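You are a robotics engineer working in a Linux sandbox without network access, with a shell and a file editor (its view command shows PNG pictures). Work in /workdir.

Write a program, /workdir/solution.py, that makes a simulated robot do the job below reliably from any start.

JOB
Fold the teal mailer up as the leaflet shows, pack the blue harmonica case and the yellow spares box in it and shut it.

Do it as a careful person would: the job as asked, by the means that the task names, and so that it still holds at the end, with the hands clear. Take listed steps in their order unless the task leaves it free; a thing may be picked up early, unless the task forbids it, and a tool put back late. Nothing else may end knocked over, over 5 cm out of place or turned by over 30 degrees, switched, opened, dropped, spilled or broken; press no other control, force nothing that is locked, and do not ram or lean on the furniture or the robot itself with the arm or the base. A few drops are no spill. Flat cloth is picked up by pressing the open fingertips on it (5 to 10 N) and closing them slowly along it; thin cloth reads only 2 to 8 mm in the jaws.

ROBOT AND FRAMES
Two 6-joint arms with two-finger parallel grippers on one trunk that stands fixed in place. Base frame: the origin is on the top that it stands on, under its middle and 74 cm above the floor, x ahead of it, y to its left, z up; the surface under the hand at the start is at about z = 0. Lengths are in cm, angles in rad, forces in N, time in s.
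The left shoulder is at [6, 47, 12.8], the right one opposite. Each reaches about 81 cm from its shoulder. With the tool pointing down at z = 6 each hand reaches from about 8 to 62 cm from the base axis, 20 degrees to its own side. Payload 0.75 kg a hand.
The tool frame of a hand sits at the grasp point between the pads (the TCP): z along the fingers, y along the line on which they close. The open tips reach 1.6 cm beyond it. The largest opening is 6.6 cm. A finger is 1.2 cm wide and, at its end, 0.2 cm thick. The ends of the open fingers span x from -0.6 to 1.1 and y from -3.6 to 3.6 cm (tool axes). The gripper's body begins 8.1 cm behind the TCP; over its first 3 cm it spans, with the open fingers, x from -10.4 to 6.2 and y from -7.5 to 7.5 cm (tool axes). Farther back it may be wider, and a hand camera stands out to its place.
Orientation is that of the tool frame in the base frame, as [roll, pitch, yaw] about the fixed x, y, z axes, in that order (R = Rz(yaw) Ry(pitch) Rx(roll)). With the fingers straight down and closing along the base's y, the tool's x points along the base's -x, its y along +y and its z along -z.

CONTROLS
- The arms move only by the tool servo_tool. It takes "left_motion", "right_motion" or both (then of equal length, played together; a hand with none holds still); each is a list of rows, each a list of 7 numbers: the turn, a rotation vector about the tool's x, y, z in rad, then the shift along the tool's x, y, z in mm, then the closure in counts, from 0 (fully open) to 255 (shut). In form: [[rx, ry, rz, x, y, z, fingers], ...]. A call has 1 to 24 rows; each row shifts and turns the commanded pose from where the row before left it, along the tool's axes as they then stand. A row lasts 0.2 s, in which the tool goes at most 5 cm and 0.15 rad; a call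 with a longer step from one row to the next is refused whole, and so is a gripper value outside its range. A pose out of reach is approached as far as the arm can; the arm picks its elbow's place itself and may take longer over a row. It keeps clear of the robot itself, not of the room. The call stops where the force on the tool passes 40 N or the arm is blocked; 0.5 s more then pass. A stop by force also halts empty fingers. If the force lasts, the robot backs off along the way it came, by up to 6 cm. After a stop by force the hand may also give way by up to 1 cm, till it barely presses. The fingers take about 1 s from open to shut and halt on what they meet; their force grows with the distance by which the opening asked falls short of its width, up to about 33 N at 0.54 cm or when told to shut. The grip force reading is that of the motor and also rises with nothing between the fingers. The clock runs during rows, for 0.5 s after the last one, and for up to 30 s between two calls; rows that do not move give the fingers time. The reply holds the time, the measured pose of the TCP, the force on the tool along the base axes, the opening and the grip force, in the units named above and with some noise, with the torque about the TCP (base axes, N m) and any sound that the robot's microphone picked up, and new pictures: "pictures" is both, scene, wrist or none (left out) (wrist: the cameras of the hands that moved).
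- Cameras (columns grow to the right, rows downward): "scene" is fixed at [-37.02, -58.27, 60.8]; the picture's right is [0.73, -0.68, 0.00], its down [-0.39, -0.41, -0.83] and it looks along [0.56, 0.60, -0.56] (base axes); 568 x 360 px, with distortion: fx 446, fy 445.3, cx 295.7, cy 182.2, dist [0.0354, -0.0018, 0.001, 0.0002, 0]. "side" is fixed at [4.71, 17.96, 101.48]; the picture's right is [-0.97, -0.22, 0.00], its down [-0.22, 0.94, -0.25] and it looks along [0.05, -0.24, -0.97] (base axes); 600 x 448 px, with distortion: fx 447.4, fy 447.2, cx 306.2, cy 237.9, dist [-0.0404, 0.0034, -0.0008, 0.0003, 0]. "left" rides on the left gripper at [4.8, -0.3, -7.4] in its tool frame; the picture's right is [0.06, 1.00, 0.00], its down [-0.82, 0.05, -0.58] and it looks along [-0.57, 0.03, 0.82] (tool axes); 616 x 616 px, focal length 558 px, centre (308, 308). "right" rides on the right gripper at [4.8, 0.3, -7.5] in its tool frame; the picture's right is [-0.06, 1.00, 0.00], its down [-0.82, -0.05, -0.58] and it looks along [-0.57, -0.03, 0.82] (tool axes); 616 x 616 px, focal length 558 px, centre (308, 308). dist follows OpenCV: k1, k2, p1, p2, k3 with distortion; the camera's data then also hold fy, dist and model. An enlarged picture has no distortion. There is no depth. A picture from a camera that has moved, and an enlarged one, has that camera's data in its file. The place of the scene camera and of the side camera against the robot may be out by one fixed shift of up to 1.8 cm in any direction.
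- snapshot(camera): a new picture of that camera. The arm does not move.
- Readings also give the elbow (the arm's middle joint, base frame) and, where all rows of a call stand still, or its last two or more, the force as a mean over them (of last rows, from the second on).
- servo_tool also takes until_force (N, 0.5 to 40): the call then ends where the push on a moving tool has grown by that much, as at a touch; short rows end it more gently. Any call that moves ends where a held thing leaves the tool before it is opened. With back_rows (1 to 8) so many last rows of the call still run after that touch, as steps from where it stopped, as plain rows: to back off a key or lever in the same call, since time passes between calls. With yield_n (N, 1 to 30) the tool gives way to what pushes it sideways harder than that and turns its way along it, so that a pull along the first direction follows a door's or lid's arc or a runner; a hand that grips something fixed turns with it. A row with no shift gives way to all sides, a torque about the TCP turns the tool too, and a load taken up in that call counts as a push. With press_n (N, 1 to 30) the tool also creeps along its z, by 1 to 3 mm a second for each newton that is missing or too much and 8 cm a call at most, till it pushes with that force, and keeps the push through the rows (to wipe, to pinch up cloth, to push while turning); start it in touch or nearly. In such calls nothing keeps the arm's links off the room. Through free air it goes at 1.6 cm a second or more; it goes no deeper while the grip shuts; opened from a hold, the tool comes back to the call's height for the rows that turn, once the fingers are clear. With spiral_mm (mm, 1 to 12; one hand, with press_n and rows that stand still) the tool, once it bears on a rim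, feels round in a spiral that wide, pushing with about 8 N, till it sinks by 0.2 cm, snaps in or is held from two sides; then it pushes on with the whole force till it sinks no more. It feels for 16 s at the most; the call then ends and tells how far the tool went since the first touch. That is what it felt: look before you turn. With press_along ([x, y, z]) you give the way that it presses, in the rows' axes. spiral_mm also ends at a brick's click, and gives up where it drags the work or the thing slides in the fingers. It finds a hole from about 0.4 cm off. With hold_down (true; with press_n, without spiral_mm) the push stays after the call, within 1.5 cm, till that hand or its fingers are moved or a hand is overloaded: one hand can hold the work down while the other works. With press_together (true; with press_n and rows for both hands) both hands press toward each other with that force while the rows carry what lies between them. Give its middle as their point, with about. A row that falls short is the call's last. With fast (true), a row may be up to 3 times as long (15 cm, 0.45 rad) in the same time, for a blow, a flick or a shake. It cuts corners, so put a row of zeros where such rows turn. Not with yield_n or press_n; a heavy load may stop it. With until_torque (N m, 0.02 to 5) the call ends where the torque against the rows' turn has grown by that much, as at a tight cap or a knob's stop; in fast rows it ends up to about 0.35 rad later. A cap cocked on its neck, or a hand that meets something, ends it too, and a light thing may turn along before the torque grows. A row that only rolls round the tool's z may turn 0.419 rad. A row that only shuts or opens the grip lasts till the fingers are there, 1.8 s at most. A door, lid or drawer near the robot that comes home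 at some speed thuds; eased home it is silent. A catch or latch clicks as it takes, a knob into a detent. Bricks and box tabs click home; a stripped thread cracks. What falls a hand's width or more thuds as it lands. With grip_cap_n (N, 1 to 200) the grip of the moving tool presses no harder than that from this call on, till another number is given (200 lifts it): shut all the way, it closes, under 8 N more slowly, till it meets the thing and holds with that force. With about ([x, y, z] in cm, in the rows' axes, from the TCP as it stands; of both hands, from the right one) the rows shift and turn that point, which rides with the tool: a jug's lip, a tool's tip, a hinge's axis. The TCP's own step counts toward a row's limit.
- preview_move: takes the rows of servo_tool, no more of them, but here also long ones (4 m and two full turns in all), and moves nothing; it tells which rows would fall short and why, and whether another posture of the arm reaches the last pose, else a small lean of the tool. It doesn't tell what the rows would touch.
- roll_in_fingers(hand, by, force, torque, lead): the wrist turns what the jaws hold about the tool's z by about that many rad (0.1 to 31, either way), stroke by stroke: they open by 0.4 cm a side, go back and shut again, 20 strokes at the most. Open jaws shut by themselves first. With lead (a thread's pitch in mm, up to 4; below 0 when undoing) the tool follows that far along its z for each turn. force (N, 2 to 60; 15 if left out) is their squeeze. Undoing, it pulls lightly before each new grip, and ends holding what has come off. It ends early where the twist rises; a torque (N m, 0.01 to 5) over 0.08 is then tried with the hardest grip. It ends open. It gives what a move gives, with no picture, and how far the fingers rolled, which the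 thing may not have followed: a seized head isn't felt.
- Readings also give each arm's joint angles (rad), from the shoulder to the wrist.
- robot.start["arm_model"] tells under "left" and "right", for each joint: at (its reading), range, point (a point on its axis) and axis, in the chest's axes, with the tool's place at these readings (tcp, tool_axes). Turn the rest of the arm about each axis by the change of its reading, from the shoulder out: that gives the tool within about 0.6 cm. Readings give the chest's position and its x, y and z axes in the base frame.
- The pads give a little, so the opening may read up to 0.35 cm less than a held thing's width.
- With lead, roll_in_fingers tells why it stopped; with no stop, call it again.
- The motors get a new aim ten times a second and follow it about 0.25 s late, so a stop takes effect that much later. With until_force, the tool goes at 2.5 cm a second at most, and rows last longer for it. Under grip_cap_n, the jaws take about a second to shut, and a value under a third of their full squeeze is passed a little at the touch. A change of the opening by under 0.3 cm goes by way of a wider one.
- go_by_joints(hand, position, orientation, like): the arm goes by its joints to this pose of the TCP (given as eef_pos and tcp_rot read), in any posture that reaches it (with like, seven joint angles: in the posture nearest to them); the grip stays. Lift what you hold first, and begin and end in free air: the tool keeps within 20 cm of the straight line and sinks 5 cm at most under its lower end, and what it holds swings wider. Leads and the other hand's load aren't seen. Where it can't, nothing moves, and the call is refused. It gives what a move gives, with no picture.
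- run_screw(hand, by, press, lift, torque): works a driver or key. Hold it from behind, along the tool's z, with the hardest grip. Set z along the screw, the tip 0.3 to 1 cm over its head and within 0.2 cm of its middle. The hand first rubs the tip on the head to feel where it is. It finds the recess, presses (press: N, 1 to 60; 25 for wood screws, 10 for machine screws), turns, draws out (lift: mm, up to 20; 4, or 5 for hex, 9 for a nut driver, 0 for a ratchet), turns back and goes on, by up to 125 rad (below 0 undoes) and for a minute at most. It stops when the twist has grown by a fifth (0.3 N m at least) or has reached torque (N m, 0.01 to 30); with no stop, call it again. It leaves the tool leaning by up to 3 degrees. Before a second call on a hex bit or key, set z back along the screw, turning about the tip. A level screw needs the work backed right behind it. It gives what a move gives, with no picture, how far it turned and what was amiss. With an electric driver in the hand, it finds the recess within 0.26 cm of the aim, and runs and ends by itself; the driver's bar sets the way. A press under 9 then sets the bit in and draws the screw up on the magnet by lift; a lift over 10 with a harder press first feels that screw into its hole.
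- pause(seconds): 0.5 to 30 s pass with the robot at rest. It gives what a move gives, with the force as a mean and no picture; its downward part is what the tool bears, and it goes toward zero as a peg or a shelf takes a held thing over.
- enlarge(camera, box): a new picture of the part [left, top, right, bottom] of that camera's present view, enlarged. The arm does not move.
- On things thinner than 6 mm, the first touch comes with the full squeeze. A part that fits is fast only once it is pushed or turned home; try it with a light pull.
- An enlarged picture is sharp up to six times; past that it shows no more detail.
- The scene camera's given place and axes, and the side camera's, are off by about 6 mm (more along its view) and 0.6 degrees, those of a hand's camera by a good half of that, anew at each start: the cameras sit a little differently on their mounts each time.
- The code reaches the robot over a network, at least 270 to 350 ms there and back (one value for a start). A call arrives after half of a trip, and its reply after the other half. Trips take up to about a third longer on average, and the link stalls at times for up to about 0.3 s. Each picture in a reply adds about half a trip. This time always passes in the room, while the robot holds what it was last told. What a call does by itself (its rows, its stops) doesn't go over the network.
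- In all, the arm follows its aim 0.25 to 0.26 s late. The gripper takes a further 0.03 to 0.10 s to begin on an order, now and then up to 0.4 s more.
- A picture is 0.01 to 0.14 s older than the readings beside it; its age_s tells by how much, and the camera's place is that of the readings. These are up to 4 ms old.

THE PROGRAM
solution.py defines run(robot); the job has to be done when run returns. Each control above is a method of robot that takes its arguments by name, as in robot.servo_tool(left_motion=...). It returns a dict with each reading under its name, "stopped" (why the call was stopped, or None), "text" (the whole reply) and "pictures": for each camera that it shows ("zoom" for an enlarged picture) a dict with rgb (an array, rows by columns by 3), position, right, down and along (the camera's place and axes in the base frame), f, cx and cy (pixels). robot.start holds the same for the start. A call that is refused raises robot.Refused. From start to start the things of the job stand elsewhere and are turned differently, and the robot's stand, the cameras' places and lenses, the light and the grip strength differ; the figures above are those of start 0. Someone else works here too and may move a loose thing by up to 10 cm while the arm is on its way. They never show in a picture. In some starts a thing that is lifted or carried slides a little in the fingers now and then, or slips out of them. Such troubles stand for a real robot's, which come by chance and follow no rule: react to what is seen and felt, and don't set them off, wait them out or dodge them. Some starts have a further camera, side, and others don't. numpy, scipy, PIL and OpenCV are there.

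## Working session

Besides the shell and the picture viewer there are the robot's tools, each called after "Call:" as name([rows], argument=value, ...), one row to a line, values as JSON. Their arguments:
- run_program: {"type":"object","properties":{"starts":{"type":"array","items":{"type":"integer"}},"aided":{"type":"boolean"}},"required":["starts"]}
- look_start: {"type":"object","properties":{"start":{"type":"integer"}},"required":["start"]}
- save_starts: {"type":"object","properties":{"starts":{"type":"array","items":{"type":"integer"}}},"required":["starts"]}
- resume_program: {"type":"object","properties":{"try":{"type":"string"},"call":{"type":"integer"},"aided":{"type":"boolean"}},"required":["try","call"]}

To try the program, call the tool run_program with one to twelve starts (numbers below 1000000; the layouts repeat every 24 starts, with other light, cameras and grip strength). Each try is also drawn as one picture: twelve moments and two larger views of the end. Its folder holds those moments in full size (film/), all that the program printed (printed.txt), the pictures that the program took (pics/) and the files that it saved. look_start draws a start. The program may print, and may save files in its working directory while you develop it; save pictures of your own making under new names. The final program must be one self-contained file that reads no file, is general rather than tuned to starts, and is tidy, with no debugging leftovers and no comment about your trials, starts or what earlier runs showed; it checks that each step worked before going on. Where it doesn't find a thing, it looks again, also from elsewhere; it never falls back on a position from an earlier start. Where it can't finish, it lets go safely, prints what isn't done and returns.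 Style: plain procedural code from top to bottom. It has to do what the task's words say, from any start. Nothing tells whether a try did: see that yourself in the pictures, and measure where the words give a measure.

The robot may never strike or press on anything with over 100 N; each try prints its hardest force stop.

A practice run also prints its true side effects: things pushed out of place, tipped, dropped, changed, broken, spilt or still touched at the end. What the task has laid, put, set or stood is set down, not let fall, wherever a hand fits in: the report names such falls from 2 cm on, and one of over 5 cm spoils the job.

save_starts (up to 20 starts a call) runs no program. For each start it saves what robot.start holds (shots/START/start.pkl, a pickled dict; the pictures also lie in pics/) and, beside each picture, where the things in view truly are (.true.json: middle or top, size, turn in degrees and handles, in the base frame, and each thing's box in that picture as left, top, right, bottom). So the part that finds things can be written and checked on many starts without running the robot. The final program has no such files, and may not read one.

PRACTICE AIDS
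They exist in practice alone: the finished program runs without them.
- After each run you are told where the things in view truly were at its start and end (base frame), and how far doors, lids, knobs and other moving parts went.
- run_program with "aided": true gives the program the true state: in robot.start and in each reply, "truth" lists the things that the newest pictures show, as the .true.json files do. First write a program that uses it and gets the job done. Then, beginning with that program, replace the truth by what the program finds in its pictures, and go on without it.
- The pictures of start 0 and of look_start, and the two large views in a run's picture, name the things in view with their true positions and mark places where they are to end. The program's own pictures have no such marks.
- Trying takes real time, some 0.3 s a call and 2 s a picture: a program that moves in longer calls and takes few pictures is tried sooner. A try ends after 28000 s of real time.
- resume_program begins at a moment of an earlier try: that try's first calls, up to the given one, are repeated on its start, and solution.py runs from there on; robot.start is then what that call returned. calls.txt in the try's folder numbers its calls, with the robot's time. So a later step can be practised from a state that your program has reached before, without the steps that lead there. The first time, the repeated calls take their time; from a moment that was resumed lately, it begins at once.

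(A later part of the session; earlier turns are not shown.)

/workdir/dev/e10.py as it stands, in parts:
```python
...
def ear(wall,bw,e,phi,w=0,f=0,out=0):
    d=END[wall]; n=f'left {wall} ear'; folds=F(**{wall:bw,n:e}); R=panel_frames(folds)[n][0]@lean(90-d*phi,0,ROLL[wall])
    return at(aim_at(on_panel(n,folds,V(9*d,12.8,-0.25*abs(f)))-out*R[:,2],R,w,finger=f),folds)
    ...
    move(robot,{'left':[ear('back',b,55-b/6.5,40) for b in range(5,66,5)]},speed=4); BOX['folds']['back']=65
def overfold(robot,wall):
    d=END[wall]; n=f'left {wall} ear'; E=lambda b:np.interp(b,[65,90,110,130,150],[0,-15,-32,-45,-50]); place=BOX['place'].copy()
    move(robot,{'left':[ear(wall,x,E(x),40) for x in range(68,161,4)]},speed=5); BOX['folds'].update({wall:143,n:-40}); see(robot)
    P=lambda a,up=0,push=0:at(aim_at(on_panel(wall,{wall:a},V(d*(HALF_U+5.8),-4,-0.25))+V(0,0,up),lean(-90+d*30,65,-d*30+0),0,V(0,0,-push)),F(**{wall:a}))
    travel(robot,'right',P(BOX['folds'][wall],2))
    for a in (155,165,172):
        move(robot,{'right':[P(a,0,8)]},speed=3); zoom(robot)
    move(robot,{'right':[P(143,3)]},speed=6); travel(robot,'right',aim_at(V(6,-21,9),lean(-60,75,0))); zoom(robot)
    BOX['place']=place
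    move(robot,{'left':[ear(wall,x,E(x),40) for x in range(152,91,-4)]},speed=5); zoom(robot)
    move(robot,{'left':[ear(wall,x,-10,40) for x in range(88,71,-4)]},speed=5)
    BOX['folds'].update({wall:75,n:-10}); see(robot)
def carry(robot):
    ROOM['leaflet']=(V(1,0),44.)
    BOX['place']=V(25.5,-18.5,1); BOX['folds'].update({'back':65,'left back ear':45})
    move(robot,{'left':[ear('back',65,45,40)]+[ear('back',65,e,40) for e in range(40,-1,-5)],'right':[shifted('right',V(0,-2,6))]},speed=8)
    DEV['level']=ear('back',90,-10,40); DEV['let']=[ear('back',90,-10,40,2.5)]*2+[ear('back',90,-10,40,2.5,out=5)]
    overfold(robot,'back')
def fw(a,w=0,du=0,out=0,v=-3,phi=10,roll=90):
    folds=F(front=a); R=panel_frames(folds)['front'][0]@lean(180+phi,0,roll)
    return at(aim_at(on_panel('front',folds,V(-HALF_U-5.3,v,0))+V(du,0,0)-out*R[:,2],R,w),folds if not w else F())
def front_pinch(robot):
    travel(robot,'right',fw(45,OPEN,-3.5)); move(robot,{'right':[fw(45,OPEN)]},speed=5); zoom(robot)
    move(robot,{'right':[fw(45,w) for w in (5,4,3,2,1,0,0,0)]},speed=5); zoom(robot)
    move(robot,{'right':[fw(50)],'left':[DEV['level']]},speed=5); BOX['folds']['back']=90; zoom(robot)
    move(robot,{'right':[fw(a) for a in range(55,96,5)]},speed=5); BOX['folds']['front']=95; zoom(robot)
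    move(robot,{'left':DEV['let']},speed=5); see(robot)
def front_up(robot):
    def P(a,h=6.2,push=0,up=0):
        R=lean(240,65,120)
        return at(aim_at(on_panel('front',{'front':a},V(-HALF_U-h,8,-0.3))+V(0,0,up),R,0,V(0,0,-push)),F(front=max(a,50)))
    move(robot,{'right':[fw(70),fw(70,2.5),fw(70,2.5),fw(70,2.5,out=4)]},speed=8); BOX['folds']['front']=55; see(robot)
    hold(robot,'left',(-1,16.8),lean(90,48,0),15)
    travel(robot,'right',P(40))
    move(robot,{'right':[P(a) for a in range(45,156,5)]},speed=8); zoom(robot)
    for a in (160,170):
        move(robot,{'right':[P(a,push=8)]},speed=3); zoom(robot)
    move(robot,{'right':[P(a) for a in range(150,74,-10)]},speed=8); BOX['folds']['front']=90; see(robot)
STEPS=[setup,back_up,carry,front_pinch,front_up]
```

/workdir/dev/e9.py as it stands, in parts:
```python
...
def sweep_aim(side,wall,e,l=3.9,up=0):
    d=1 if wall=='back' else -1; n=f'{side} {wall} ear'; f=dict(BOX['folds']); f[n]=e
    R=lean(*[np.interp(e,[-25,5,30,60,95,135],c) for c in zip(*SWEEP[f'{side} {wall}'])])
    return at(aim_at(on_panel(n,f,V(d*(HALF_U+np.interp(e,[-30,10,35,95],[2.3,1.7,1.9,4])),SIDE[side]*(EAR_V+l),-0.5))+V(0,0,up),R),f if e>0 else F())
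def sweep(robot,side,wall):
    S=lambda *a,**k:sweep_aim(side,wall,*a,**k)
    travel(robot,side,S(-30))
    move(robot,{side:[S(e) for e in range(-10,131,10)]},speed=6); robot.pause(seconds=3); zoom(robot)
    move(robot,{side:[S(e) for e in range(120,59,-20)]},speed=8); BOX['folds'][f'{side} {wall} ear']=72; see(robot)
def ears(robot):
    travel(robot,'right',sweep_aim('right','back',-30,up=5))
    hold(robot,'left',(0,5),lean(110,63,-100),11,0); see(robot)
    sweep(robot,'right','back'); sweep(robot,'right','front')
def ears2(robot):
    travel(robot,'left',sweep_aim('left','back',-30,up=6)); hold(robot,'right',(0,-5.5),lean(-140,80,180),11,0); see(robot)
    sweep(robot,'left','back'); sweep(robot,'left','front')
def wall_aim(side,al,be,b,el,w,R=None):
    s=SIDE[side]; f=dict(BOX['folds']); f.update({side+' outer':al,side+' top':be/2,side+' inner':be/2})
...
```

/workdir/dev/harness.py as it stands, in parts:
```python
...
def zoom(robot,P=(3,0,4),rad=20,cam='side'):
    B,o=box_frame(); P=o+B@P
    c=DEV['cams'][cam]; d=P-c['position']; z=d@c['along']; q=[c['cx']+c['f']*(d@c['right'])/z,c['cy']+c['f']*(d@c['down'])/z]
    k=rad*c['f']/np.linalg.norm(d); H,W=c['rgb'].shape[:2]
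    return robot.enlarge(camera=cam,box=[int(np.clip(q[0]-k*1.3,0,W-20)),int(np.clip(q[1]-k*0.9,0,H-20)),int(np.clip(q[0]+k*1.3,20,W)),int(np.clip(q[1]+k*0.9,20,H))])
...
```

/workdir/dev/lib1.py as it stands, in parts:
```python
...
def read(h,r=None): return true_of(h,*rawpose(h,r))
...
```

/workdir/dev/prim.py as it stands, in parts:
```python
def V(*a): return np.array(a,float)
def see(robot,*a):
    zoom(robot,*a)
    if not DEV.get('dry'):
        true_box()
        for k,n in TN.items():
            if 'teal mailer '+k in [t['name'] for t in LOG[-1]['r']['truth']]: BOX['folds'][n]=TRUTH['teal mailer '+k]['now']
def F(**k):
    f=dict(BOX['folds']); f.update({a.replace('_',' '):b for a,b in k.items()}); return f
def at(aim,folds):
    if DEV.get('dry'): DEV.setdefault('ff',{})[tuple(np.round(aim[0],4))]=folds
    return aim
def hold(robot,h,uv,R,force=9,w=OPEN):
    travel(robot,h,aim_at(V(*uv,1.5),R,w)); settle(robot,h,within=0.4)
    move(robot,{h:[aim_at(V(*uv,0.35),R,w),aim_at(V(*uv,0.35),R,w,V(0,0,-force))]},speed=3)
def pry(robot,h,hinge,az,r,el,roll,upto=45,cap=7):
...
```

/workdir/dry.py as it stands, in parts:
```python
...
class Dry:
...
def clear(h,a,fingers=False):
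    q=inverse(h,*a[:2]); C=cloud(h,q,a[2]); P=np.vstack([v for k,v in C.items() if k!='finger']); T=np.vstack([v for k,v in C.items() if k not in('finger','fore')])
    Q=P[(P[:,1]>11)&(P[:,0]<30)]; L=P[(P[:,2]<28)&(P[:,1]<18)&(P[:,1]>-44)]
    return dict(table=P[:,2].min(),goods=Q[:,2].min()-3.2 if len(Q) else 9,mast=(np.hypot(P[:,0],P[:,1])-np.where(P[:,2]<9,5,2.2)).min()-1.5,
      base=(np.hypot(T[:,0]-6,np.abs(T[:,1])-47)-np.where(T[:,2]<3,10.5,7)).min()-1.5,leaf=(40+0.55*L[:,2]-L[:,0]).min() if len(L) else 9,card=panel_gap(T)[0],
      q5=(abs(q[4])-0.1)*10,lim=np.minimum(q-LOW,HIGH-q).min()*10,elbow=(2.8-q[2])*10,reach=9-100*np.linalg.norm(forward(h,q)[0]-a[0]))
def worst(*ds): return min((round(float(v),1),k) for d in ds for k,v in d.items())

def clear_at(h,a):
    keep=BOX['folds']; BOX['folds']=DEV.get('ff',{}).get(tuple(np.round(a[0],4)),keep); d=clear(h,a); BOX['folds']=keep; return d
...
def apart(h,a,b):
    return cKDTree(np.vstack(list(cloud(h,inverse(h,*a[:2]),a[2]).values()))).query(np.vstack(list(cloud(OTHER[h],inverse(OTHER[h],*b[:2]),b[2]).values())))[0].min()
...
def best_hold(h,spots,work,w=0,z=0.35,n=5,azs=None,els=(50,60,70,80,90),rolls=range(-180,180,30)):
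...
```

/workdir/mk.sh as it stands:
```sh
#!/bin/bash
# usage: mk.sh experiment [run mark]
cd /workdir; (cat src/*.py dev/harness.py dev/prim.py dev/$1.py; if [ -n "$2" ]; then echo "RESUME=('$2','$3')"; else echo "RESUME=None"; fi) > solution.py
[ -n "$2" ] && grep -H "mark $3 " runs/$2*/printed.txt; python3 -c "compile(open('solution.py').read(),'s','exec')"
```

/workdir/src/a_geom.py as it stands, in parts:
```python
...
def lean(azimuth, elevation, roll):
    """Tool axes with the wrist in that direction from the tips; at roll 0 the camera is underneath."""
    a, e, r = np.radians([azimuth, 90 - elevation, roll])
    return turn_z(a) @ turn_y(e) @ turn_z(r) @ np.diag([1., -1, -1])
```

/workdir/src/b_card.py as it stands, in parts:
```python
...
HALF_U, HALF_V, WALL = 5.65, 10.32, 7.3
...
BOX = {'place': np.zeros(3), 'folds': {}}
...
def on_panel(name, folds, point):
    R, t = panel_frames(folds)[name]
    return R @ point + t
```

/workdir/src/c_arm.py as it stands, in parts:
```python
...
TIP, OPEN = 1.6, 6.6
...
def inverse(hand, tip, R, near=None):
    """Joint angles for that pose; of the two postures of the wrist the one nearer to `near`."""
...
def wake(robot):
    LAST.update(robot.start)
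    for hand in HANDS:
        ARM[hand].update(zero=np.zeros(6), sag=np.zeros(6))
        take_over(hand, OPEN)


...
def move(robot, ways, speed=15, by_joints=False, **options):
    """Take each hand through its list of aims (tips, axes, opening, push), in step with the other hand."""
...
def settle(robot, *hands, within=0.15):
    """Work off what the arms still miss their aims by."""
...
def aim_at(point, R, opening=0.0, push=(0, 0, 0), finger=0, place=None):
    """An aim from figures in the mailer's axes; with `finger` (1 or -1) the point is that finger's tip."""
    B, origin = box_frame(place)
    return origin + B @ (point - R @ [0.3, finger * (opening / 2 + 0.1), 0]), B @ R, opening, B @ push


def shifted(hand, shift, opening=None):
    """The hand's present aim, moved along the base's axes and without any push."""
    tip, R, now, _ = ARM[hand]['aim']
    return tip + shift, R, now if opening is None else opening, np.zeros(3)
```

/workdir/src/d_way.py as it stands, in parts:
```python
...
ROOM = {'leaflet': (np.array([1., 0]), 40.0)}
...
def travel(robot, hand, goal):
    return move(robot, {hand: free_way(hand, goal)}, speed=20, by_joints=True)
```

View /workdir/v/a.png

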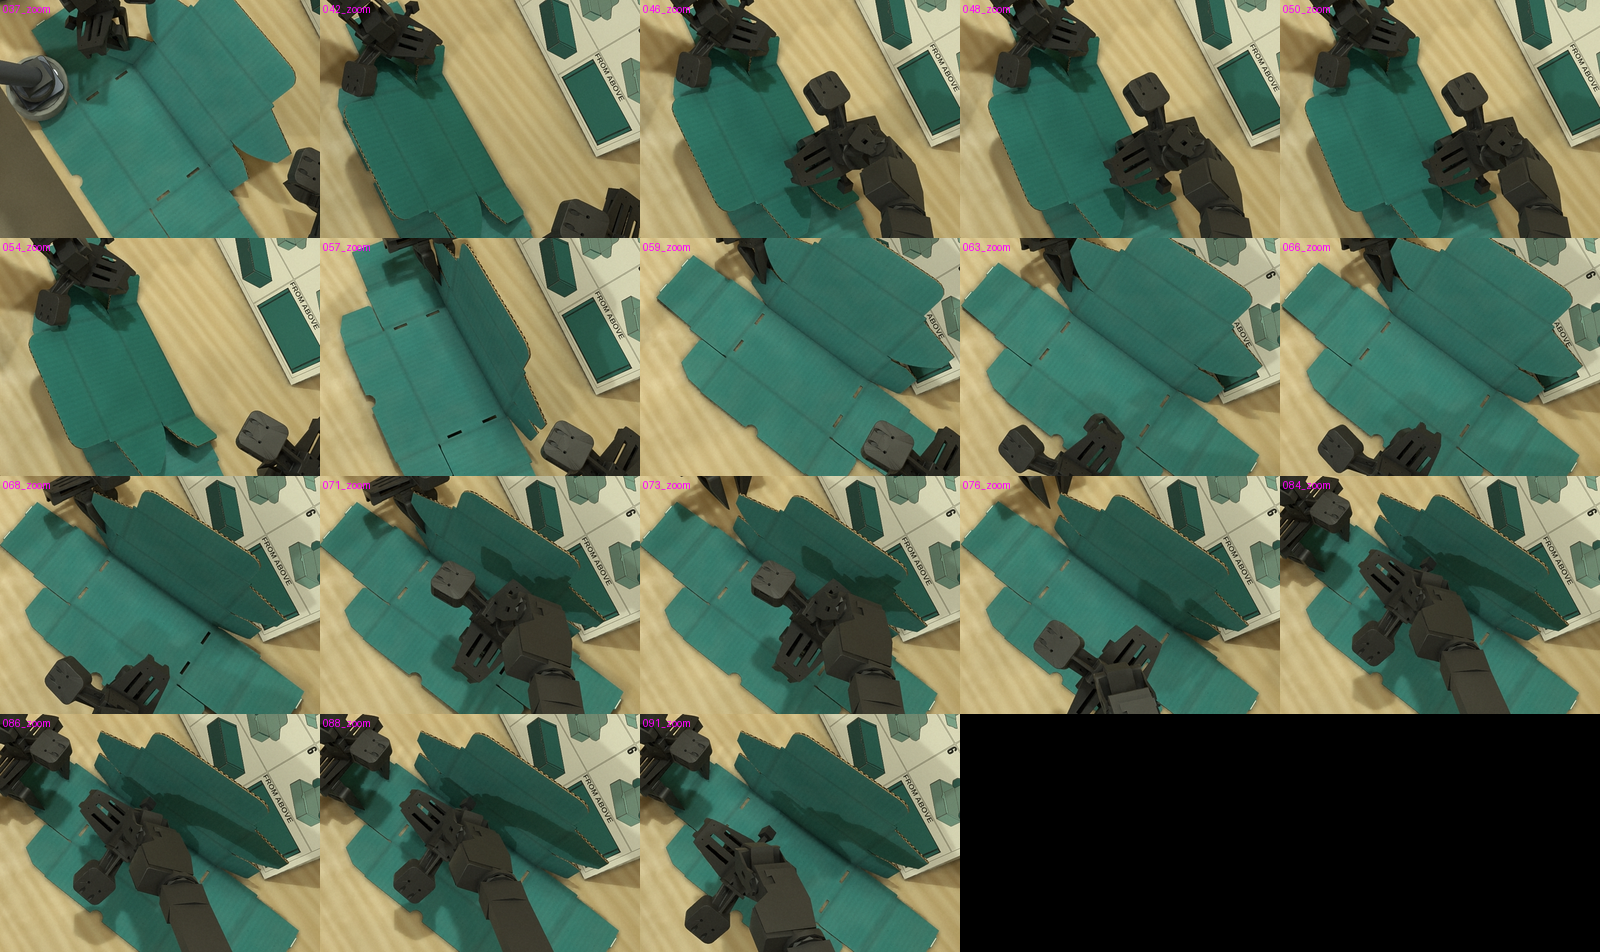

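```bash
cd /workdir && grep -v '^$' runs/022*/printed.txt | grep -E "front_up|zoom" | cut -c1-170 | tail -14; cat > /tmp/s.py <<'E'
from dry import *
wake(Dry(9)); ROOM['leaflet']=(V(1,0),40.)
BOX['place']=V(24,-17.5,0); BOX['folds']={'back':82}
for v in (0,4):
  for Rp in ((240,65,120),(220,60,90),(240,65,60)):
    R=lean(180,70,-90); f=-np.sign(R[2,1])
    work=[aim_at(V(-13,v,0),R,OPEN,finger=f),aim_at(V(-10.8,v,5.2),R,OPEN,finger=f)]
    P=lambda a:at(aim_at(on_panel('front',{'front':a},V(-HALF_U-6.2,v,-0.3)),lean(*Rp)),F(front=max(a,23)))
    work+=[P(a) for a in (10,60,100,130,152)]
    print(v,Rp,worst(*[clear_at('right',a) for a in work]))
    BOX['folds']['front']=135
    best_hold('left',[(3.8,v)],work,n=3,els=(50,57,64),azs=range(90,141,10),rolls=range(-180,180,20))
    BOX['folds']['front']=0
E
python3 - < /tmp/s.py
```

```text
86 t=None sweep/zoom:445 side box[27.5, -16.2, 0.2] yaw3 BW=80 FW=103 LBE=-8 LFE=-12
93 t=None sweep/zoom:445 side box[27.5, -16.2, 0.2] yaw3 BW=73 FW=88 LBE=-8 LFE=-12 RFE=2
95 t=None see/zoom:445 side box[27.5, -16.2, 0.2] yaw3 BW=73 FW=88 LBE=-8 LFE=-12 RFE=2
101 t=None see/zoom:445 side box[27.3, -16.1, 0.2] yaw3 BW=73 FW=87 LFE=-12 RFE=2
105 t=None sweep/zoom:445 side box[28.5, -16.3, 0.2] yaw-6 BW=73 FW=100 LBE=-8 LFE=2 RFE=2
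112 t=None sweep/zoom:445 side box[28.6, -16.2, 0.2] yaw-7 BW=73 FW=88 LBE=-10 LFE=2 RFE=2
114 t=None see/zoom:445 side box[28.6, -16.2, 0.2] yaw-7 BW=73 FW=88 LBE=-10 LFE=2 RFE=2
127 t=None left_wall/zoom:445 side box[28.6, -16.3, 0.2] yaw-7 BW=73 FW=88 LBE=-10 LFE=2 LIW=3 LWT=29 RFE=2
129 t=None left_wall/zoom:445 side box[28.6, -16.3, 0.2] yaw-7 BW=73 FW=88 LBE=-10 LFE=2 LIW=3 LWT=29 RFE=2
131 t=None left_wall/zoom:445 side box[28.6, -16.3, 0.2] yaw-7 BW=73 FW=88 LBE=-10 LFE=2 LIW=3 LWT=29 RFE=2
133 t=None left_wall/zoom:445 side box[28.6, -16.3, 0.2] yaw-7 BW=73 FW=88 LBE=-10 LFE=2 LIW=3 LWT=29 RFE=2
135 t=None left_wall/zoom:445 side box[28.6, -16.3, 0.2] yaw-7 BW=73 FW=88 LBE=-10 LFE=2 LIW=3 LWT=29 RFE=2
137 t=None left_wall/zoom:445 side box[28.6, -16.3, 0.2] yaw-7 BW=73 FW=88 LBE=-10 LFE=2 LIW=3 LWT=29
138 t=None left_wall/zoom:445 scene box[28.6, -16.3, 0.2] yaw-7 BW=73 FW=88 LBE=-10 LFE=2 LIW=3 LWT=29
0 (240, 65, 120) (0.4, 'lim')
((0.2, 'card'), (3.8, 0), 90, 50, -80)
((0.1, 'card'), (3.8, 0), 100, 50, 20)
((0.0, 'card'), (3.8, 0), 110, 50, 100)
0 (220, 60, 90) (0.4, 'lim')
((0.2, 'card'), (3.8, 0), 90, 50, -80)
((0.1, 'card'), (3.8, 0), 110, 57, 140)
((0.1, 'card'), (3.8, 0), 100, 64, 160)
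0 (240, 65, 60) (0.4, 'lim')
((0.1, 'card'), (3.8, 0), 100, 64, 160)
((0.0, 'card'), (3.8, 0), 100, 57, 160)
((0.0, 'card'), (3.8, 0), 100, 57, -180)
4 (240, 65, 120) (0.4, 'lim')
((0.2, 'card'), (3.8, 4), 90, 50, -80)
((0.1, 'card'), (3.8, 4), 110, 50, 100)
((0.1, 'card'), (3.8, 4), 100, 50, 20)
4 (220, 60, 90) (0.4, 'lim')
((0.2, 'card'), (3.8, 4), 90, 50, -80)
((0.1, 'card'), (3.8, 4), 110, 57, 140)
((0.1, 'card'), (3.8, 4), 100, 64, 160)
4 (240, 65, 60) (0.4, 'lim')
((0.1, 'card'), (3.8, 4), 100, 64, 160)
((0.1, 'card'), (3.8, 4), 100, 57, 160)
((0.0, 'card'), (3.8, 4), 100, 57, -180)
```

```bash
cd /workdir && cat > /tmp/s.py <<'E'
from dry import *
wake(Dry(9)); ROOM['leaflet']=(V(1,0),40.)
BOX['place']=V(24,-17.5,0); BOX['folds']={'back':86}
for v in (0,4):
  for roll in (-90,90):
    R=lean(180,70,roll); f=-np.sign(R[2,1])
    work=[aim_at(V(-13,v,0),R,OPEN,finger=f),aim_at(V(-10.8,v,5.2),R,OPEN,finger=f)]
    print(v,roll,worst(*[clear_at('right',a) for a in work]),np.degrees(inverse('right',*work[0][:2])).round())
    best_hold('left',[(1,v),(0,v)],work,n=4,els=(50,57,64,72),azs=range(90,141,10),rolls=range(-180,180,20))
# mandrel for the right hand with left sweeps
exec(open('dev/e9.py').read().split('SWEEP=')[1].join(['SWEEP=','']).split('def sweep(')[0])
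BOX['folds']={'back':78,'front':80}
work=[sweep_aim('left',w,e) for w in ('back','front') for e in (-25,30,95,135,150)]
for uv in ((-0.6,-4.5),(-0.6,-6)):
  for c in ((-90,90,0),(-90,90,180),(-90,80,0),(-90,80,180),(-90,70,0),(-90,70,180)):
    a=aim_at(V(*uv,0.35),lean(*c),OPEN); print(uv,c,np.degrees(inverse('right',*a[:2])).round(),worst(clear('right',a)),[round(apart('right',a,b),1) for b in work])
E
python3 - < /tmp/s.py
```

```text
0 -90 (0.4, 'lim') [  88.    3.  131.  -27.   48. -163.]
((0.2, 'card'), (1, 0), 90, 50, -100)
((0.1, 'card'), (1, 0), 100, 57, 160)
((0.1, 'card'), (1, 0), 90, 64, 80)
((0.1, 'card'), (1, 0), 90, 50, 160)
0 90 (4.0, 'card') [ 88.   4. 130. -27.  49.  17.]
((0.1, 'card'), (1, 0), 100, 57, 160)
((0.1, 'card'), (1, 0), 90, 64, 80)
((0.1, 'card'), (1, 0), 90, 50, 160)
((0.1, 'card'), (0, 0), 90, 50, 120)
4 -90 (0.4, 'lim') [  89.    9.  122.  -26.   51. -164.]
((0.3, 'card'), (1, 4), 90, 50, 100)
((0.3, 'card'), (0, 4), 90, 50, 100)
((0.3, 'arms'), (0, 4), 90, 50, 120)
((0.2, 'card'), (1, 4), 90, 50, -100)
4 90 (3.4, 'mast') [ 89.  10. 121. -26.  51.  16.]
((0.3, 'card'), (1, 4), 90, 50, 100)
((0.3, 'card'), (0, 4), 90, 50, 100)
((0.2, 'arms'), (0, 4), 90, 50, 120)
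((0.1, 'card'), (1, 4), 100, 57, 160)
(-0.6, -4.5) (-90, 90, 0) [ 55.   5. 127.  -0.  48. -35.] (0.7, 'card') [np.float64(9.2), np.float64(9.7), np.float64(1.8), np.float64(0.2), np.float64(0.2), np.float64(4.2), np.float64(5.8), np.float64(2.7), np.float64(1.5), np.float64(1.7)]
(-0.6, -4.5) (-90, 90, 180) [ 55.   4. 129.   0.  47. 145.] (0.7, 'card') [np.float64(13.6), np.float64(14.2), np.float64(6.6), np.float64(2.4), np.float64(1.8), np.float64(8.7), np.float64(10.7), np.float64(8.6), np.float64(6.2), np.float64(5.8)]
(-0.6, -4.5) (-90, 80, 0) [ 51.   1. 134.  10.  38. -47.] (0.6, 'card') [np.float64(10.2), np.float64(12.3), np.float64(1.4), np.float64(0.2), np.float64(0.3), np.float64(6.4), np.float64(7.0), np.float64(4.8), np.float64(3.2), np.float64(3.2)]
(-0.6, -4.5) (-90, 80, 180) [ 50.   0. 135.  10.  38. 132.] (0.6, 'card') [np.float64(14.9), np.float64(15.9), np.float64(9.0), np.float64(5.2), np.float64(4.2), np.float64(10.3), np.float64(12.1), np.float64(10.2), np.float64(7.8), np.float64(7.3)]
(-0.6, -4.5) (-90, 70, 0) [ 46.  -2. 140.  28.  31. -67.] (0.5, 'card') [np.float64(11.8), np.float64(14.6), np.float64(2.7), np.float64(0.2), np.float64(0.3), np.float64(8.6), np.float64(8.9), np.float64(6.2), np.float64(5.3), np.float64(5.4)]
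(-0.6, -4.5) (-90, 70, 180) [ 45.  -2. 141.  29.  30. 111.] (0.4, 'card') [np.float64(16.2), np.float64(17.7), np.float64(9.8), np.float64(6.4), np.float64(5.4), np.float64(11.4), np.float64(13.5), np.float64(11.7), np.float64(9.5), np.float64(9.0)]
(-0.6, -6) (-90, 90, 0) [ 54.   3. 130.  -0.  47. -36.] (0.7, 'card') [np.float64(9.8), np.float64(10.9), np.float64(2.5), np.float64(0.2), np.float64(0.1), np.float64(5.5), np.float64(6.6), np.float64(4.1), np.float64(2.2), np.float64(2.3)]
(-0.6, -6) (-90, 90, 180) [ 53.   2. 131.   0.  47. 143.] (0.7, 'card') [np.float64(14.7), np.float64(15.6), np.float64(8.1), np.float64(3.8), np.float64(3.2), np.float64(10.1), np.float64(11.9), np.float64(10.1), np.float64(7.7), np.float64(7.2)]
(-0.6, -6) (-90, 80, 0) [ 49.  -1. 136.  11.  38. -49.] (0.6, 'card') [np.float64(11.1), np.float64(13.5), np.float64(2.1), np.float64(0.4), np.float64(0.4), np.float64(7.9), np.float64(8.0), np.float64(5.7), np.float64(4.4), np.float64(4.2)]
(-0.6, -6) (-90, 80, 180) [ 48.  -2. 137.  11.  38. 130.] (0.6, 'card') [np.float64(16.1), np.float64(17.3), np.float64(9.9), np.float64(6.3), np.float64(5.3), np.float64(11.3), np.float64(13.4), np.float64(11.4), np.float64(9.3), np.float64(8.7)]
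(-0.6, -6) (-90, 70, 0) [ 43.  -4. 142.  29.  31. -70.] (0.5, 'card') [np.float64(12.9), np.float64(16.1), np.float64(4.1), np.float64(0.6), np.float64(0.5), np.float64(9.6), np.float64(10.1), np.float64(7.4), np.float64(6.1), np.float64(6.3)]
(-0.6, -6) (-90, 70, 180) [ 42.  -4. 143.  30.  31. 108.] (0.5, 'card') [np.float64(17.5), np.float64(19.1), np.float64(10.9), np.float64(7.7), np.float64(6.7), np.float64(12.5), np.float64(14.8), np.float64(13.0), np.float64(11.0), np.float64(10.5)]
```

```bash
cd /workdir && cat > /tmp/s.py <<'E'
from dry import *
wake(Dry(9)); ROOM['leaflet']=(V(1,0),40.)
BOX['place']=V(24,-17.5,0); BOX['folds']={'back':86}
for v in (0,4,8):
  for roll in (-90,90):
    R=lean(180,70,roll); f=-np.sign(R[2,1])
    work=[aim_at(V(-13,v,0),R,OPEN,finger=f),aim_at(V(-10.8,v,5.2),R,OPEN,finger=f)]
    print(v,roll,worst(*[clear_at('right',a) for a in work]))
    best_hold('left',[(u,v) for u in (-2,0,2,4)],work,n=3,els=(35,42,50,60),azs=range(90,141,10),rolls=range(-180,180,30))
E
python3 - < /tmp/s.py
```

```text
0 -90 (0.4, 'lim')
((0.3, 'card'), (2, 0), 90, 50, -90)
((0.3, 'card'), (0, 0), 90, 42, 90)
((0.2, 'card'), (4, 0), 100, 50, -90)
0 90 (4.0, 'card')
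((0.3, 'card'), (2, 0), 90, 50, -90)
((0.3, 'card'), (0, 0), 90, 42, 90)
((0.2, 'card'), (4, 0), 90, 60, 0)
4 -90 (0.4, 'lim')
((0.5, 'arms'), (0, 4), 100, 42, 120)
((0.3, 'card'), (4, 4), 90, 50, -180)
((0.3, 'card'), (2, 4), 90, 50, -90)
4 90 (3.4, 'mast')
((0.3, 'card'), (4, 4), 90, 50, -180)
((0.3, 'card'), (2, 4), 90, 50, -90)
((0.3, 'card'), (0, 4), 90, 42, 90)
8 -90 (0.3, 'lim')
((0.8, 'card'), (0, 8), 90, 42, 90)
((0.7, 'q5'), (2, 8), 100, 42, 90)
((0.6, 'card'), (4, 8), 100, 42, -120)
8 90 (1.5, 'mast')
((0.8, 'card'), (0, 8), 90, 42, 90)
((0.7, 'q5'), (2, 8), 100, 42, 90)
((0.6, 'card'), (4, 8), 100, 42, -120)
```

```bash
cd /workdir && for r in 018 019 020 021 022; do echo == $r; grep -v '^$' runs/$r*/printed.txt | grep -v settle | sed -n '1,/front_pry at/p' | grep -E "pry|PRY|see/|hold:" | grep -v travel | sed 's/stops so far.*//' | cut -c1-130 | tail -22; done 2>/dev/null | tail -75
```

```text
== 018
32 t=56.9 drag_out/hold:373 | l 0.7 1.1 1.1 e 2 1 -2 F 2 -6 5 w 6.61 
35 t=60.9 drag_out/hold:374 | l 0.5 0.9 0.5 e -0 -1 1 F 0 12 15 w 6.58 
38 t=66.7 drag_out/hold:373 | l 0.4 1.0 1.2 e -1 0 -1 F 1 -8 -3 w 6.61 
39 t=68.2 drag_out/hold:374 | l 0.5 1.0 0.5 e 0 0 1 F -1 -2 16 w 6.61 
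46 t=83.2 pry_front/pry:380 | r -10.3 -2.3 1.2 e 2 1 0 F -3 0 11 w 6.55 
47 t=84.4 pry_front/pry:381 | r -9.8 -2.3 1.2 e -5 1 0 F -12 11 -3 w 6.61 
48 t=86.5 pry_front/pry:382 | r -10.5 -2.3 1.0 e -4 1 -0 F -3 -7 4 w 4.98 
49 t=90.4 pry_front/pry:383 | r -8.2 -2.3 6.1 e -4 1 2 F -5 -1 -10 w 2.30 
50 t=None pry/zoom:350 side box[20.4, -17.1, 0.2] yaw-1 BW=22 FW=55 LBE=28
51 t=92.7 pry_front/pry:385 | r -8.3 -2.4 6.5 e 1 0 1 F 1 2 -10 w 6.58 
=== mark pry_front at call 51
56 t=108.7 back_over/hold:373 | r -0.3 3.9 1.4 e 2 -1 1 F -2 3 6 w 6.58 
57 t=110.2 back_over/hold:374 | r -0.2 4.0 0.6 e 3 0 3 F -6 4 27 w 6.58 
70 t=132.7 back_over/hold:373 | r -0.8 4.8 3.1 e -3 8 18 F -7 3 12 w 6.58 
74 t=138.0 back_over/hold:374 | r -0.3 4.0 0.6 e 2 -0 3 F -4 -8 28 w 6.44 
== 019
== 020
== 021
34 t=None see/zoom:445 side box[22.8, -16.8, 0.2] yaw-10 BW=70 LBE=-5
36 t=70.4 front_up/hold:479 | l -0.1 16.5 0.6 e -1 -1 3 F 3 4 18 w 6.55 
39 t=78.5 front_up/pry:484 | r -10.6 6.6 2.2 e -1 1 -0 F -1 2 7 w 6.55 
40 t=79.8 front_up/pry:485 | r -10.6 6.5 1.2 e -1 -0 0 F -1 2 13 w 6.52 
41 t=81.2 front_up/pry:486 | r -9.8 6.5 1.2 e -5 0 -0 F -5 15 -2 w 6.61 
42 t=83.0 front_up/pry:487 | r -10.6 6.5 0.9 e -4 -0 -1 F -4 -11 5 w 4.96 
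43 t=87.0 front_up/pry:488 | r -7.9 6.6 6.0 e -1 1 1 F -1 2 -8 w 0.00 
    pry(robot,'right',(-HALF_U,v),180,7.3,70,-90,45)
  File "solution.py", line 489, in pry
== 022
43 t=108.6 front_pry/pry:487 | r -9.9 7.6 1.2 e -6 1 -0 F -5 11 1 w 6.61 
44 t=110.5 front_pry/pry:488 | r -10.7 7.6 0.9 e -6 1 -1 F -5 -12 6 w 4.93 
45 t=115.2 front_pry/pry:489 | r -8.1 7.7 5.7 e -2 2 -2 F -1 1 -9 w 0.00 
46 t=116.4 front_pry/pry:492 | r -8.5 7.6 6.5 e -1 1 1 F 1 2 -9 w 5.71 
PRY FAILED
47 t=None see/zoom:445 side box[23.8, -16.8, 0.2] yaw-11 BW=82 LBE=-8
49 t=119.6 front_pry/pry:485 | r -10.5 7.6 2.4 e -0 1 1 F 0 2 6 w 6.55 
50 t=120.9 front_pry/pry:486 | r -10.5 7.5 1.2 e -0 -0 -0 F -2 -2 11 w 6.55 
51 t=122.2 front_pry/pry:487 | r -10.0 7.5 1.2 e -7 -0 -0 F -6 14 -0 w 6.61 
52 t=124.3 front_pry/pry:488 | r -10.7 7.4 0.9 e -6 -1 -1 F -5 -10 5 w 5.01 
53 t=129.0 front_pry/pry:489 | r -7.9 7.5 5.9 e -0 0 -0 F 0 1 -10 w 0.00 
54 t=130.3 front_pry/pry:492 | r -8.5 7.6 6.4 e -1 1 -0 F 1 1 -8 w 6.24 
PRY FAILED
55 t=None see/zoom:445 side box[24.6, -16.8, 0.2] yaw-9 BW=81 LBE=-8
57 t=133.5 front_pry/pry:485 | r -10.4 7.5 2.3 e 1 0 1 F 0 2 6 w 6.61 
58 t=134.7 front_pry/pry:486 | r -10.4 7.5 1.2 e 0 -0 -0 F -1 1 12 w 6.55 
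59 t=136.1 front_pry/pry:487 | r -9.9 7.5 1.2 e -5 -0 -0 F -6 8 3 w 6.61 
60 t=138.2 front_pry/pry:488 | r -10.7 7.5 0.9 e -6 -0 -1 F -3 -1 6 w 4.84 
61 t=142.9 front_pry/pry:489 | r -8.6 7.5 5.8 e -7 -0 -1 F -5 5 -7 w 1.23 
62 t=145.9 front_pry/pry:491
63 t=147.6 front_pry/pry:492 | r -8.3 7.5 6.5 e 1 -0 1 F 1 -1 -8 w 6.61 
=== mark front_pry at call 63
```

```bash
cd /workdir && python3 - <<'E'
s=open('dev/e10.py').read()
s=s[:s.index("def overfold")]
e9=open('dev/e9.py').read()
s+='''def carry(robot):
    ROOM['leaflet']=(V(1,0),44.); wall='back'; E=lambda b:np.interp(b,[65,90,110,130,150],[0,-15,-32,-45,-50])
    BOX['place']=place=V(25.5,-18.5,8); BOX['folds'].update({'back':65,'left back ear':45})
    move(robot,{'left':[ear('back',65,45,40)]+[ear('back',65,e,40) for e in range(40,-1,-5)],'right':[shifted('right',V(0,-2,6))]},speed=8)
    move(robot,{'left':[ear(wall,x,E(x),40) for x in range(68,161,4)]},speed=5); BOX['folds'].update({wall:143,'left back ear':-40}); BOX['place']=place+V(-2.8,0.6,-11); see(robot)
    P=lambda a,up=0:at(aim_at(on_panel(wall,{wall:a},V(HALF_U+5.8,-4,-0.25))+V(0,0,up),lean(-60,65,-30)),F(**{wall:a}))
    travel(robot,'right',P(141,2)); move(robot,{'right':[P(157)]},speed=3); zoom(robot); robot.pause(seconds=2)
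    move(robot,{'right':[P(143,3)]},speed=6); travel(robot,'right',aim_at(V(-3,-21,10),lean(-90,75,0)))
    BOX['place']=place
    move(robot,{'left':[ear(wall,x,E(x),40) for x in range(152,107,-4)]},speed=5)
    move(robot,{'left':[ear(wall,x,E(x),40,w) for x,w in ((106,0.6),(102,1),(98,1.5),(94,2),(90,3),(90,4))]+[ear(wall,90,-15,40,4,out=5)]},speed=5)
    BOX['folds'].update({wall:86,'left back ear':-10}); BOX['place']=place+V(-2,0.6,-11); see(robot)
def front_pry(robot):
    R=lean(90,41,0); A=lambda u,v,z,F=0:aim_at(V(u,v,z),R,OPEN,V(0,0,-F))
    move(robot,{'left':[A(4.5,13,3.5),A(3.3,9.3,0.9)]},speed=6); settle(robot,'left',within=0.3)
    move(robot,{'left':[A(2.5,9.3,0.7),A(2.5,9.3,0.35),A(2.5,9.3,0.35,9)]},speed=3); see(robot)
    pry(robot,'right',(-HALF_U,7),180,7.3,70,-90,45,cap=12); BOX['folds']['front']=23; see(robot)
def front_up(robot):
    def P(a,h=6.2):
        R=lean(240,65,120)
        return at(aim_at(on_panel('front',{'front':a},V(-HALF_U-h,8,-0.3)),R),F(front=max(a,23)))
    travel(robot,'right',P(30,8.5)); move(robot,{'left':[aim_at(V(3.5,17,5),lean(90,41,0),OPEN)]}); hold(robot,'left',(0,16.6),lean(90,48,0),11); see(robot)
    move(robot,{'right':[P(7,8.3)]},speed=6); settle(robot,'right',within=0.3)
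    move(robot,{'right':[P(a) for a in range(10,156,5)]},speed=6); robot.pause(seconds=3); zoom(robot)
    move(robot,{'right':[P(a) for a in range(150,64,-10)]},speed=8); BOX['folds']['front']=87; see(robot)
'''+e9[e9.index('SWEEP='):e9.index('def sweep(')]+'''def sweep(robot,side,wall):
    S=lambda *a,**k:sweep_aim(side,wall,*a,**k)
    travel(robot,side,S(-30))
    move(robot,{side:[S(e) for e in range(-10,151,10)]},speed=6); robot.pause(seconds=2); zoom(robot)
    move(robot,{side:[S(e) for e in range(140,59,-20)]},speed=8); BOX['folds'][f'{side} {wall} ear']=80; see(robot)
def left_ears(robot):
    travel(robot,'left',sweep_aim('left','back',-30,l=7,up=2))
    R=lean(-90,80,180)
    travel(robot,'right',aim_at(V(-2.5,-5,9),R,2)); move(robot,{'right':[aim_at(V(-0.8,-5,5),R,2),aim_at(V(-0.8,-5,1.2),R,2)]},speed=8); BOX['folds'].update(back=80,front=80)
    move(robot,{'right':[aim_at(V(-0.8,-5,1),R,OPEN)]*3+[aim_at(V(-0.8,-5,0.35),R,OPEN),aim_at(V(-0.8,-5,0.35),R,OPEN,V(0,0,-11))]},speed=3); see(robot)
    sweep(robot,'left','back'); sweep(robot,'left','front')
STEPS=[setup,back_up,carry,front_pry,front_up,left_ears]
'''
open('dev/e11.py','w').write(s)
E
./mk.sh e11 && timeout 500 python3 dry.py 9 -v | cut -c1-200 | tail -44; ./mk.sh e11 016 back_up
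```

```text
=== mark back_up at call 20
t=48 carry:524 lq[ 51 33 95 78 40 -78] rq[ 2 -26 137 26 85 -124] 
t=54 carry:525 lq[ 76 30 92 -44 31 -42] 
t=57 carry/travel:397 rq[ 38 -5 130 31 54 -68] 
t=59 carry:527 rq[ 39 -1 134 35 47 -72] 
t=61 carry:528 rq[ 38 -6 130 30 55 -66] 
t=63 carry/travel:397 rq[ 14 -43 148 15 71 -78] r base -0.81 rail@7/8; r -elbow -2.59 @8/8
t=67 carry:530 lq[ 56 30 92 52 34 -102] 
t=70 carry:531 lq[ 50 23 103 68 37 -98] 
=== mark carry at call 32
t=72 front_pry:535 lq[ 61 35 94 74 25 -95] l card 0.35 body-left wing@9/9
t=74 front_pry:536 lq[ 62 35 95 77 24 -98] l card 0.06 body-left wing@1/4
t=80 pry/travel:397 rq[ 90 11 112 -23 60 -165] r base -0.82 rail@1/33
t=82 pry/travel:397  
t=84 front_pry/pry:485 rq[ 90 13 114 -24 56 -163] 
t=85 front_pry/pry:486 rq[ 90 15 114 -25 55 -162] 
t=86 front_pry/pry:487 rq[ 88 15 114 -25 54 -164] 
t=88 front_pry/pry:488 rq[ 89 15 114 -25 54 -162] 
t=93 front_pry/pry:489 rq[ 86 9 111 -23 61 -170] r limit 0.09 q6@19/19
t=94 front_pry/pry:492 rq[ 87 9 111 -23 62 -169] 
=== mark front_pry at call 45
t=99 front_up/travel:397 rq[ 91 2 127 -26 32 -66] r limit 0.10 q6@1/18
t=100 front_up:542 lq[ 55 21 109 75 29 -101] 
t=102 hold/travel:397 lq[ 61 23 110 66 23 -89] 
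t=103 front_up/hold:479 lq[ 61 24 110 70 22 -94] 
t=105 front_up:543 rq[ 92 6 129 -33 27 -58] 
t=111 front_up:544 rq[ 67 6 124 -10 25 -102] 
t=113 front_up:544  
t=116 front_up:545 rq[ 81 0 126 -19 33 -82] 
=== mark front_up at call 57
t=121 left_ears/travel:397 lq[ 47 55 42 39 91 -154] l leaflet 0.10 cam@21/21
t=127 left_ears/travel:397 rq[ 54 -15 131 7 56 144] 
t=132 left_ears/travel:397  
t=134 left_ears:560 rq[ 51 -4 137 9 39 137] r card 0.00 rail-lid@4/6
t=136 left_ears:561 rq[ 51 -2 138 10 37 137] r card 0.50 rail-lid@5/6
t=138 sweep/travel:397 lq[ 50 60 37 39 90 -151] l leaflet 0.16 cam@1/3
t=144 left_ears/sweep:555 lq[ 78 43 63 -33 55 35] l leaflet 0.71 cam@1/32; l card 0.21 rail-left wing@21/32; l -jump -0.46 @22/32
t=146 left_ears/sweep:555  
t=149 left_ears/sweep:556 lq[ 62 27 98 48 24 -80] l card 0.33 rail-left wing@9/10; l -jump -0.46 @9/10
t=155 sweep/travel:397 lq[ 91 38 75 -32 69 100] l mast -0.17 fore@27/28
t=156 sweep/travel:397  
t=161 left_ears/sweep:555 lq[ 81 32 84 -23 34 69] l mast 0.26 fore@1/18
t=163 left_ears/sweep:556 lq[ 78 24 99 -27 26 71] 
=== mark left_ears at call 77
runs/016_start9/printed.txt:=== mark back_up at call 28
```

```bash
cd /workdir && cat > /tmp/s.py <<'E'
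import json,glob,numpy as np
for n in range(24):
    T={}
    for f in glob.glob(f'shots/{n}/pics/*.true.json'):
        d=json.load(open(f)); d=d if isinstance(d,list) else d.get('things',d.get('truth'))
        for t in d: T[t['name']]=t
    if n==0: print({k:(v['centre'],v.get('size')) for k,v in T.items() if 'teal' not in k})
    g=lambda k:(T[k]['centre'][:2],T[k].get('yaw')) if k in T else None
    print(n,g('mailer leaflet'),g('goods tray'),[(k[:9],v['centre'][:2]) for k,v in T.items() if v['centre'][1]<-35 and 'teal' not in k and v['centre'][0]<60])
E
python3 - < /tmp/s.py
```

```text
{'blue harmonica case': ([15.1, 24.0, 1.8], [17.0, 4.0, 2.8]), 'yellow spares box': ([15.4, 16.8, 1.3], [16.8, 3.8, 1.8]), 'mailer leaflet': ([55.4, -18.1, 13.3], [42.0, 19.3, 26.5]), 'goods tray': ([15.3, 20.4, 0.6], [16.0, 23.0, 1.2]), 'red patch lead': ([41.2, 24.2, 0.3], None)}Traceback (most recent call last):
  File "<stdin>", line 9, in <module>
KeyError: 'centre'
```

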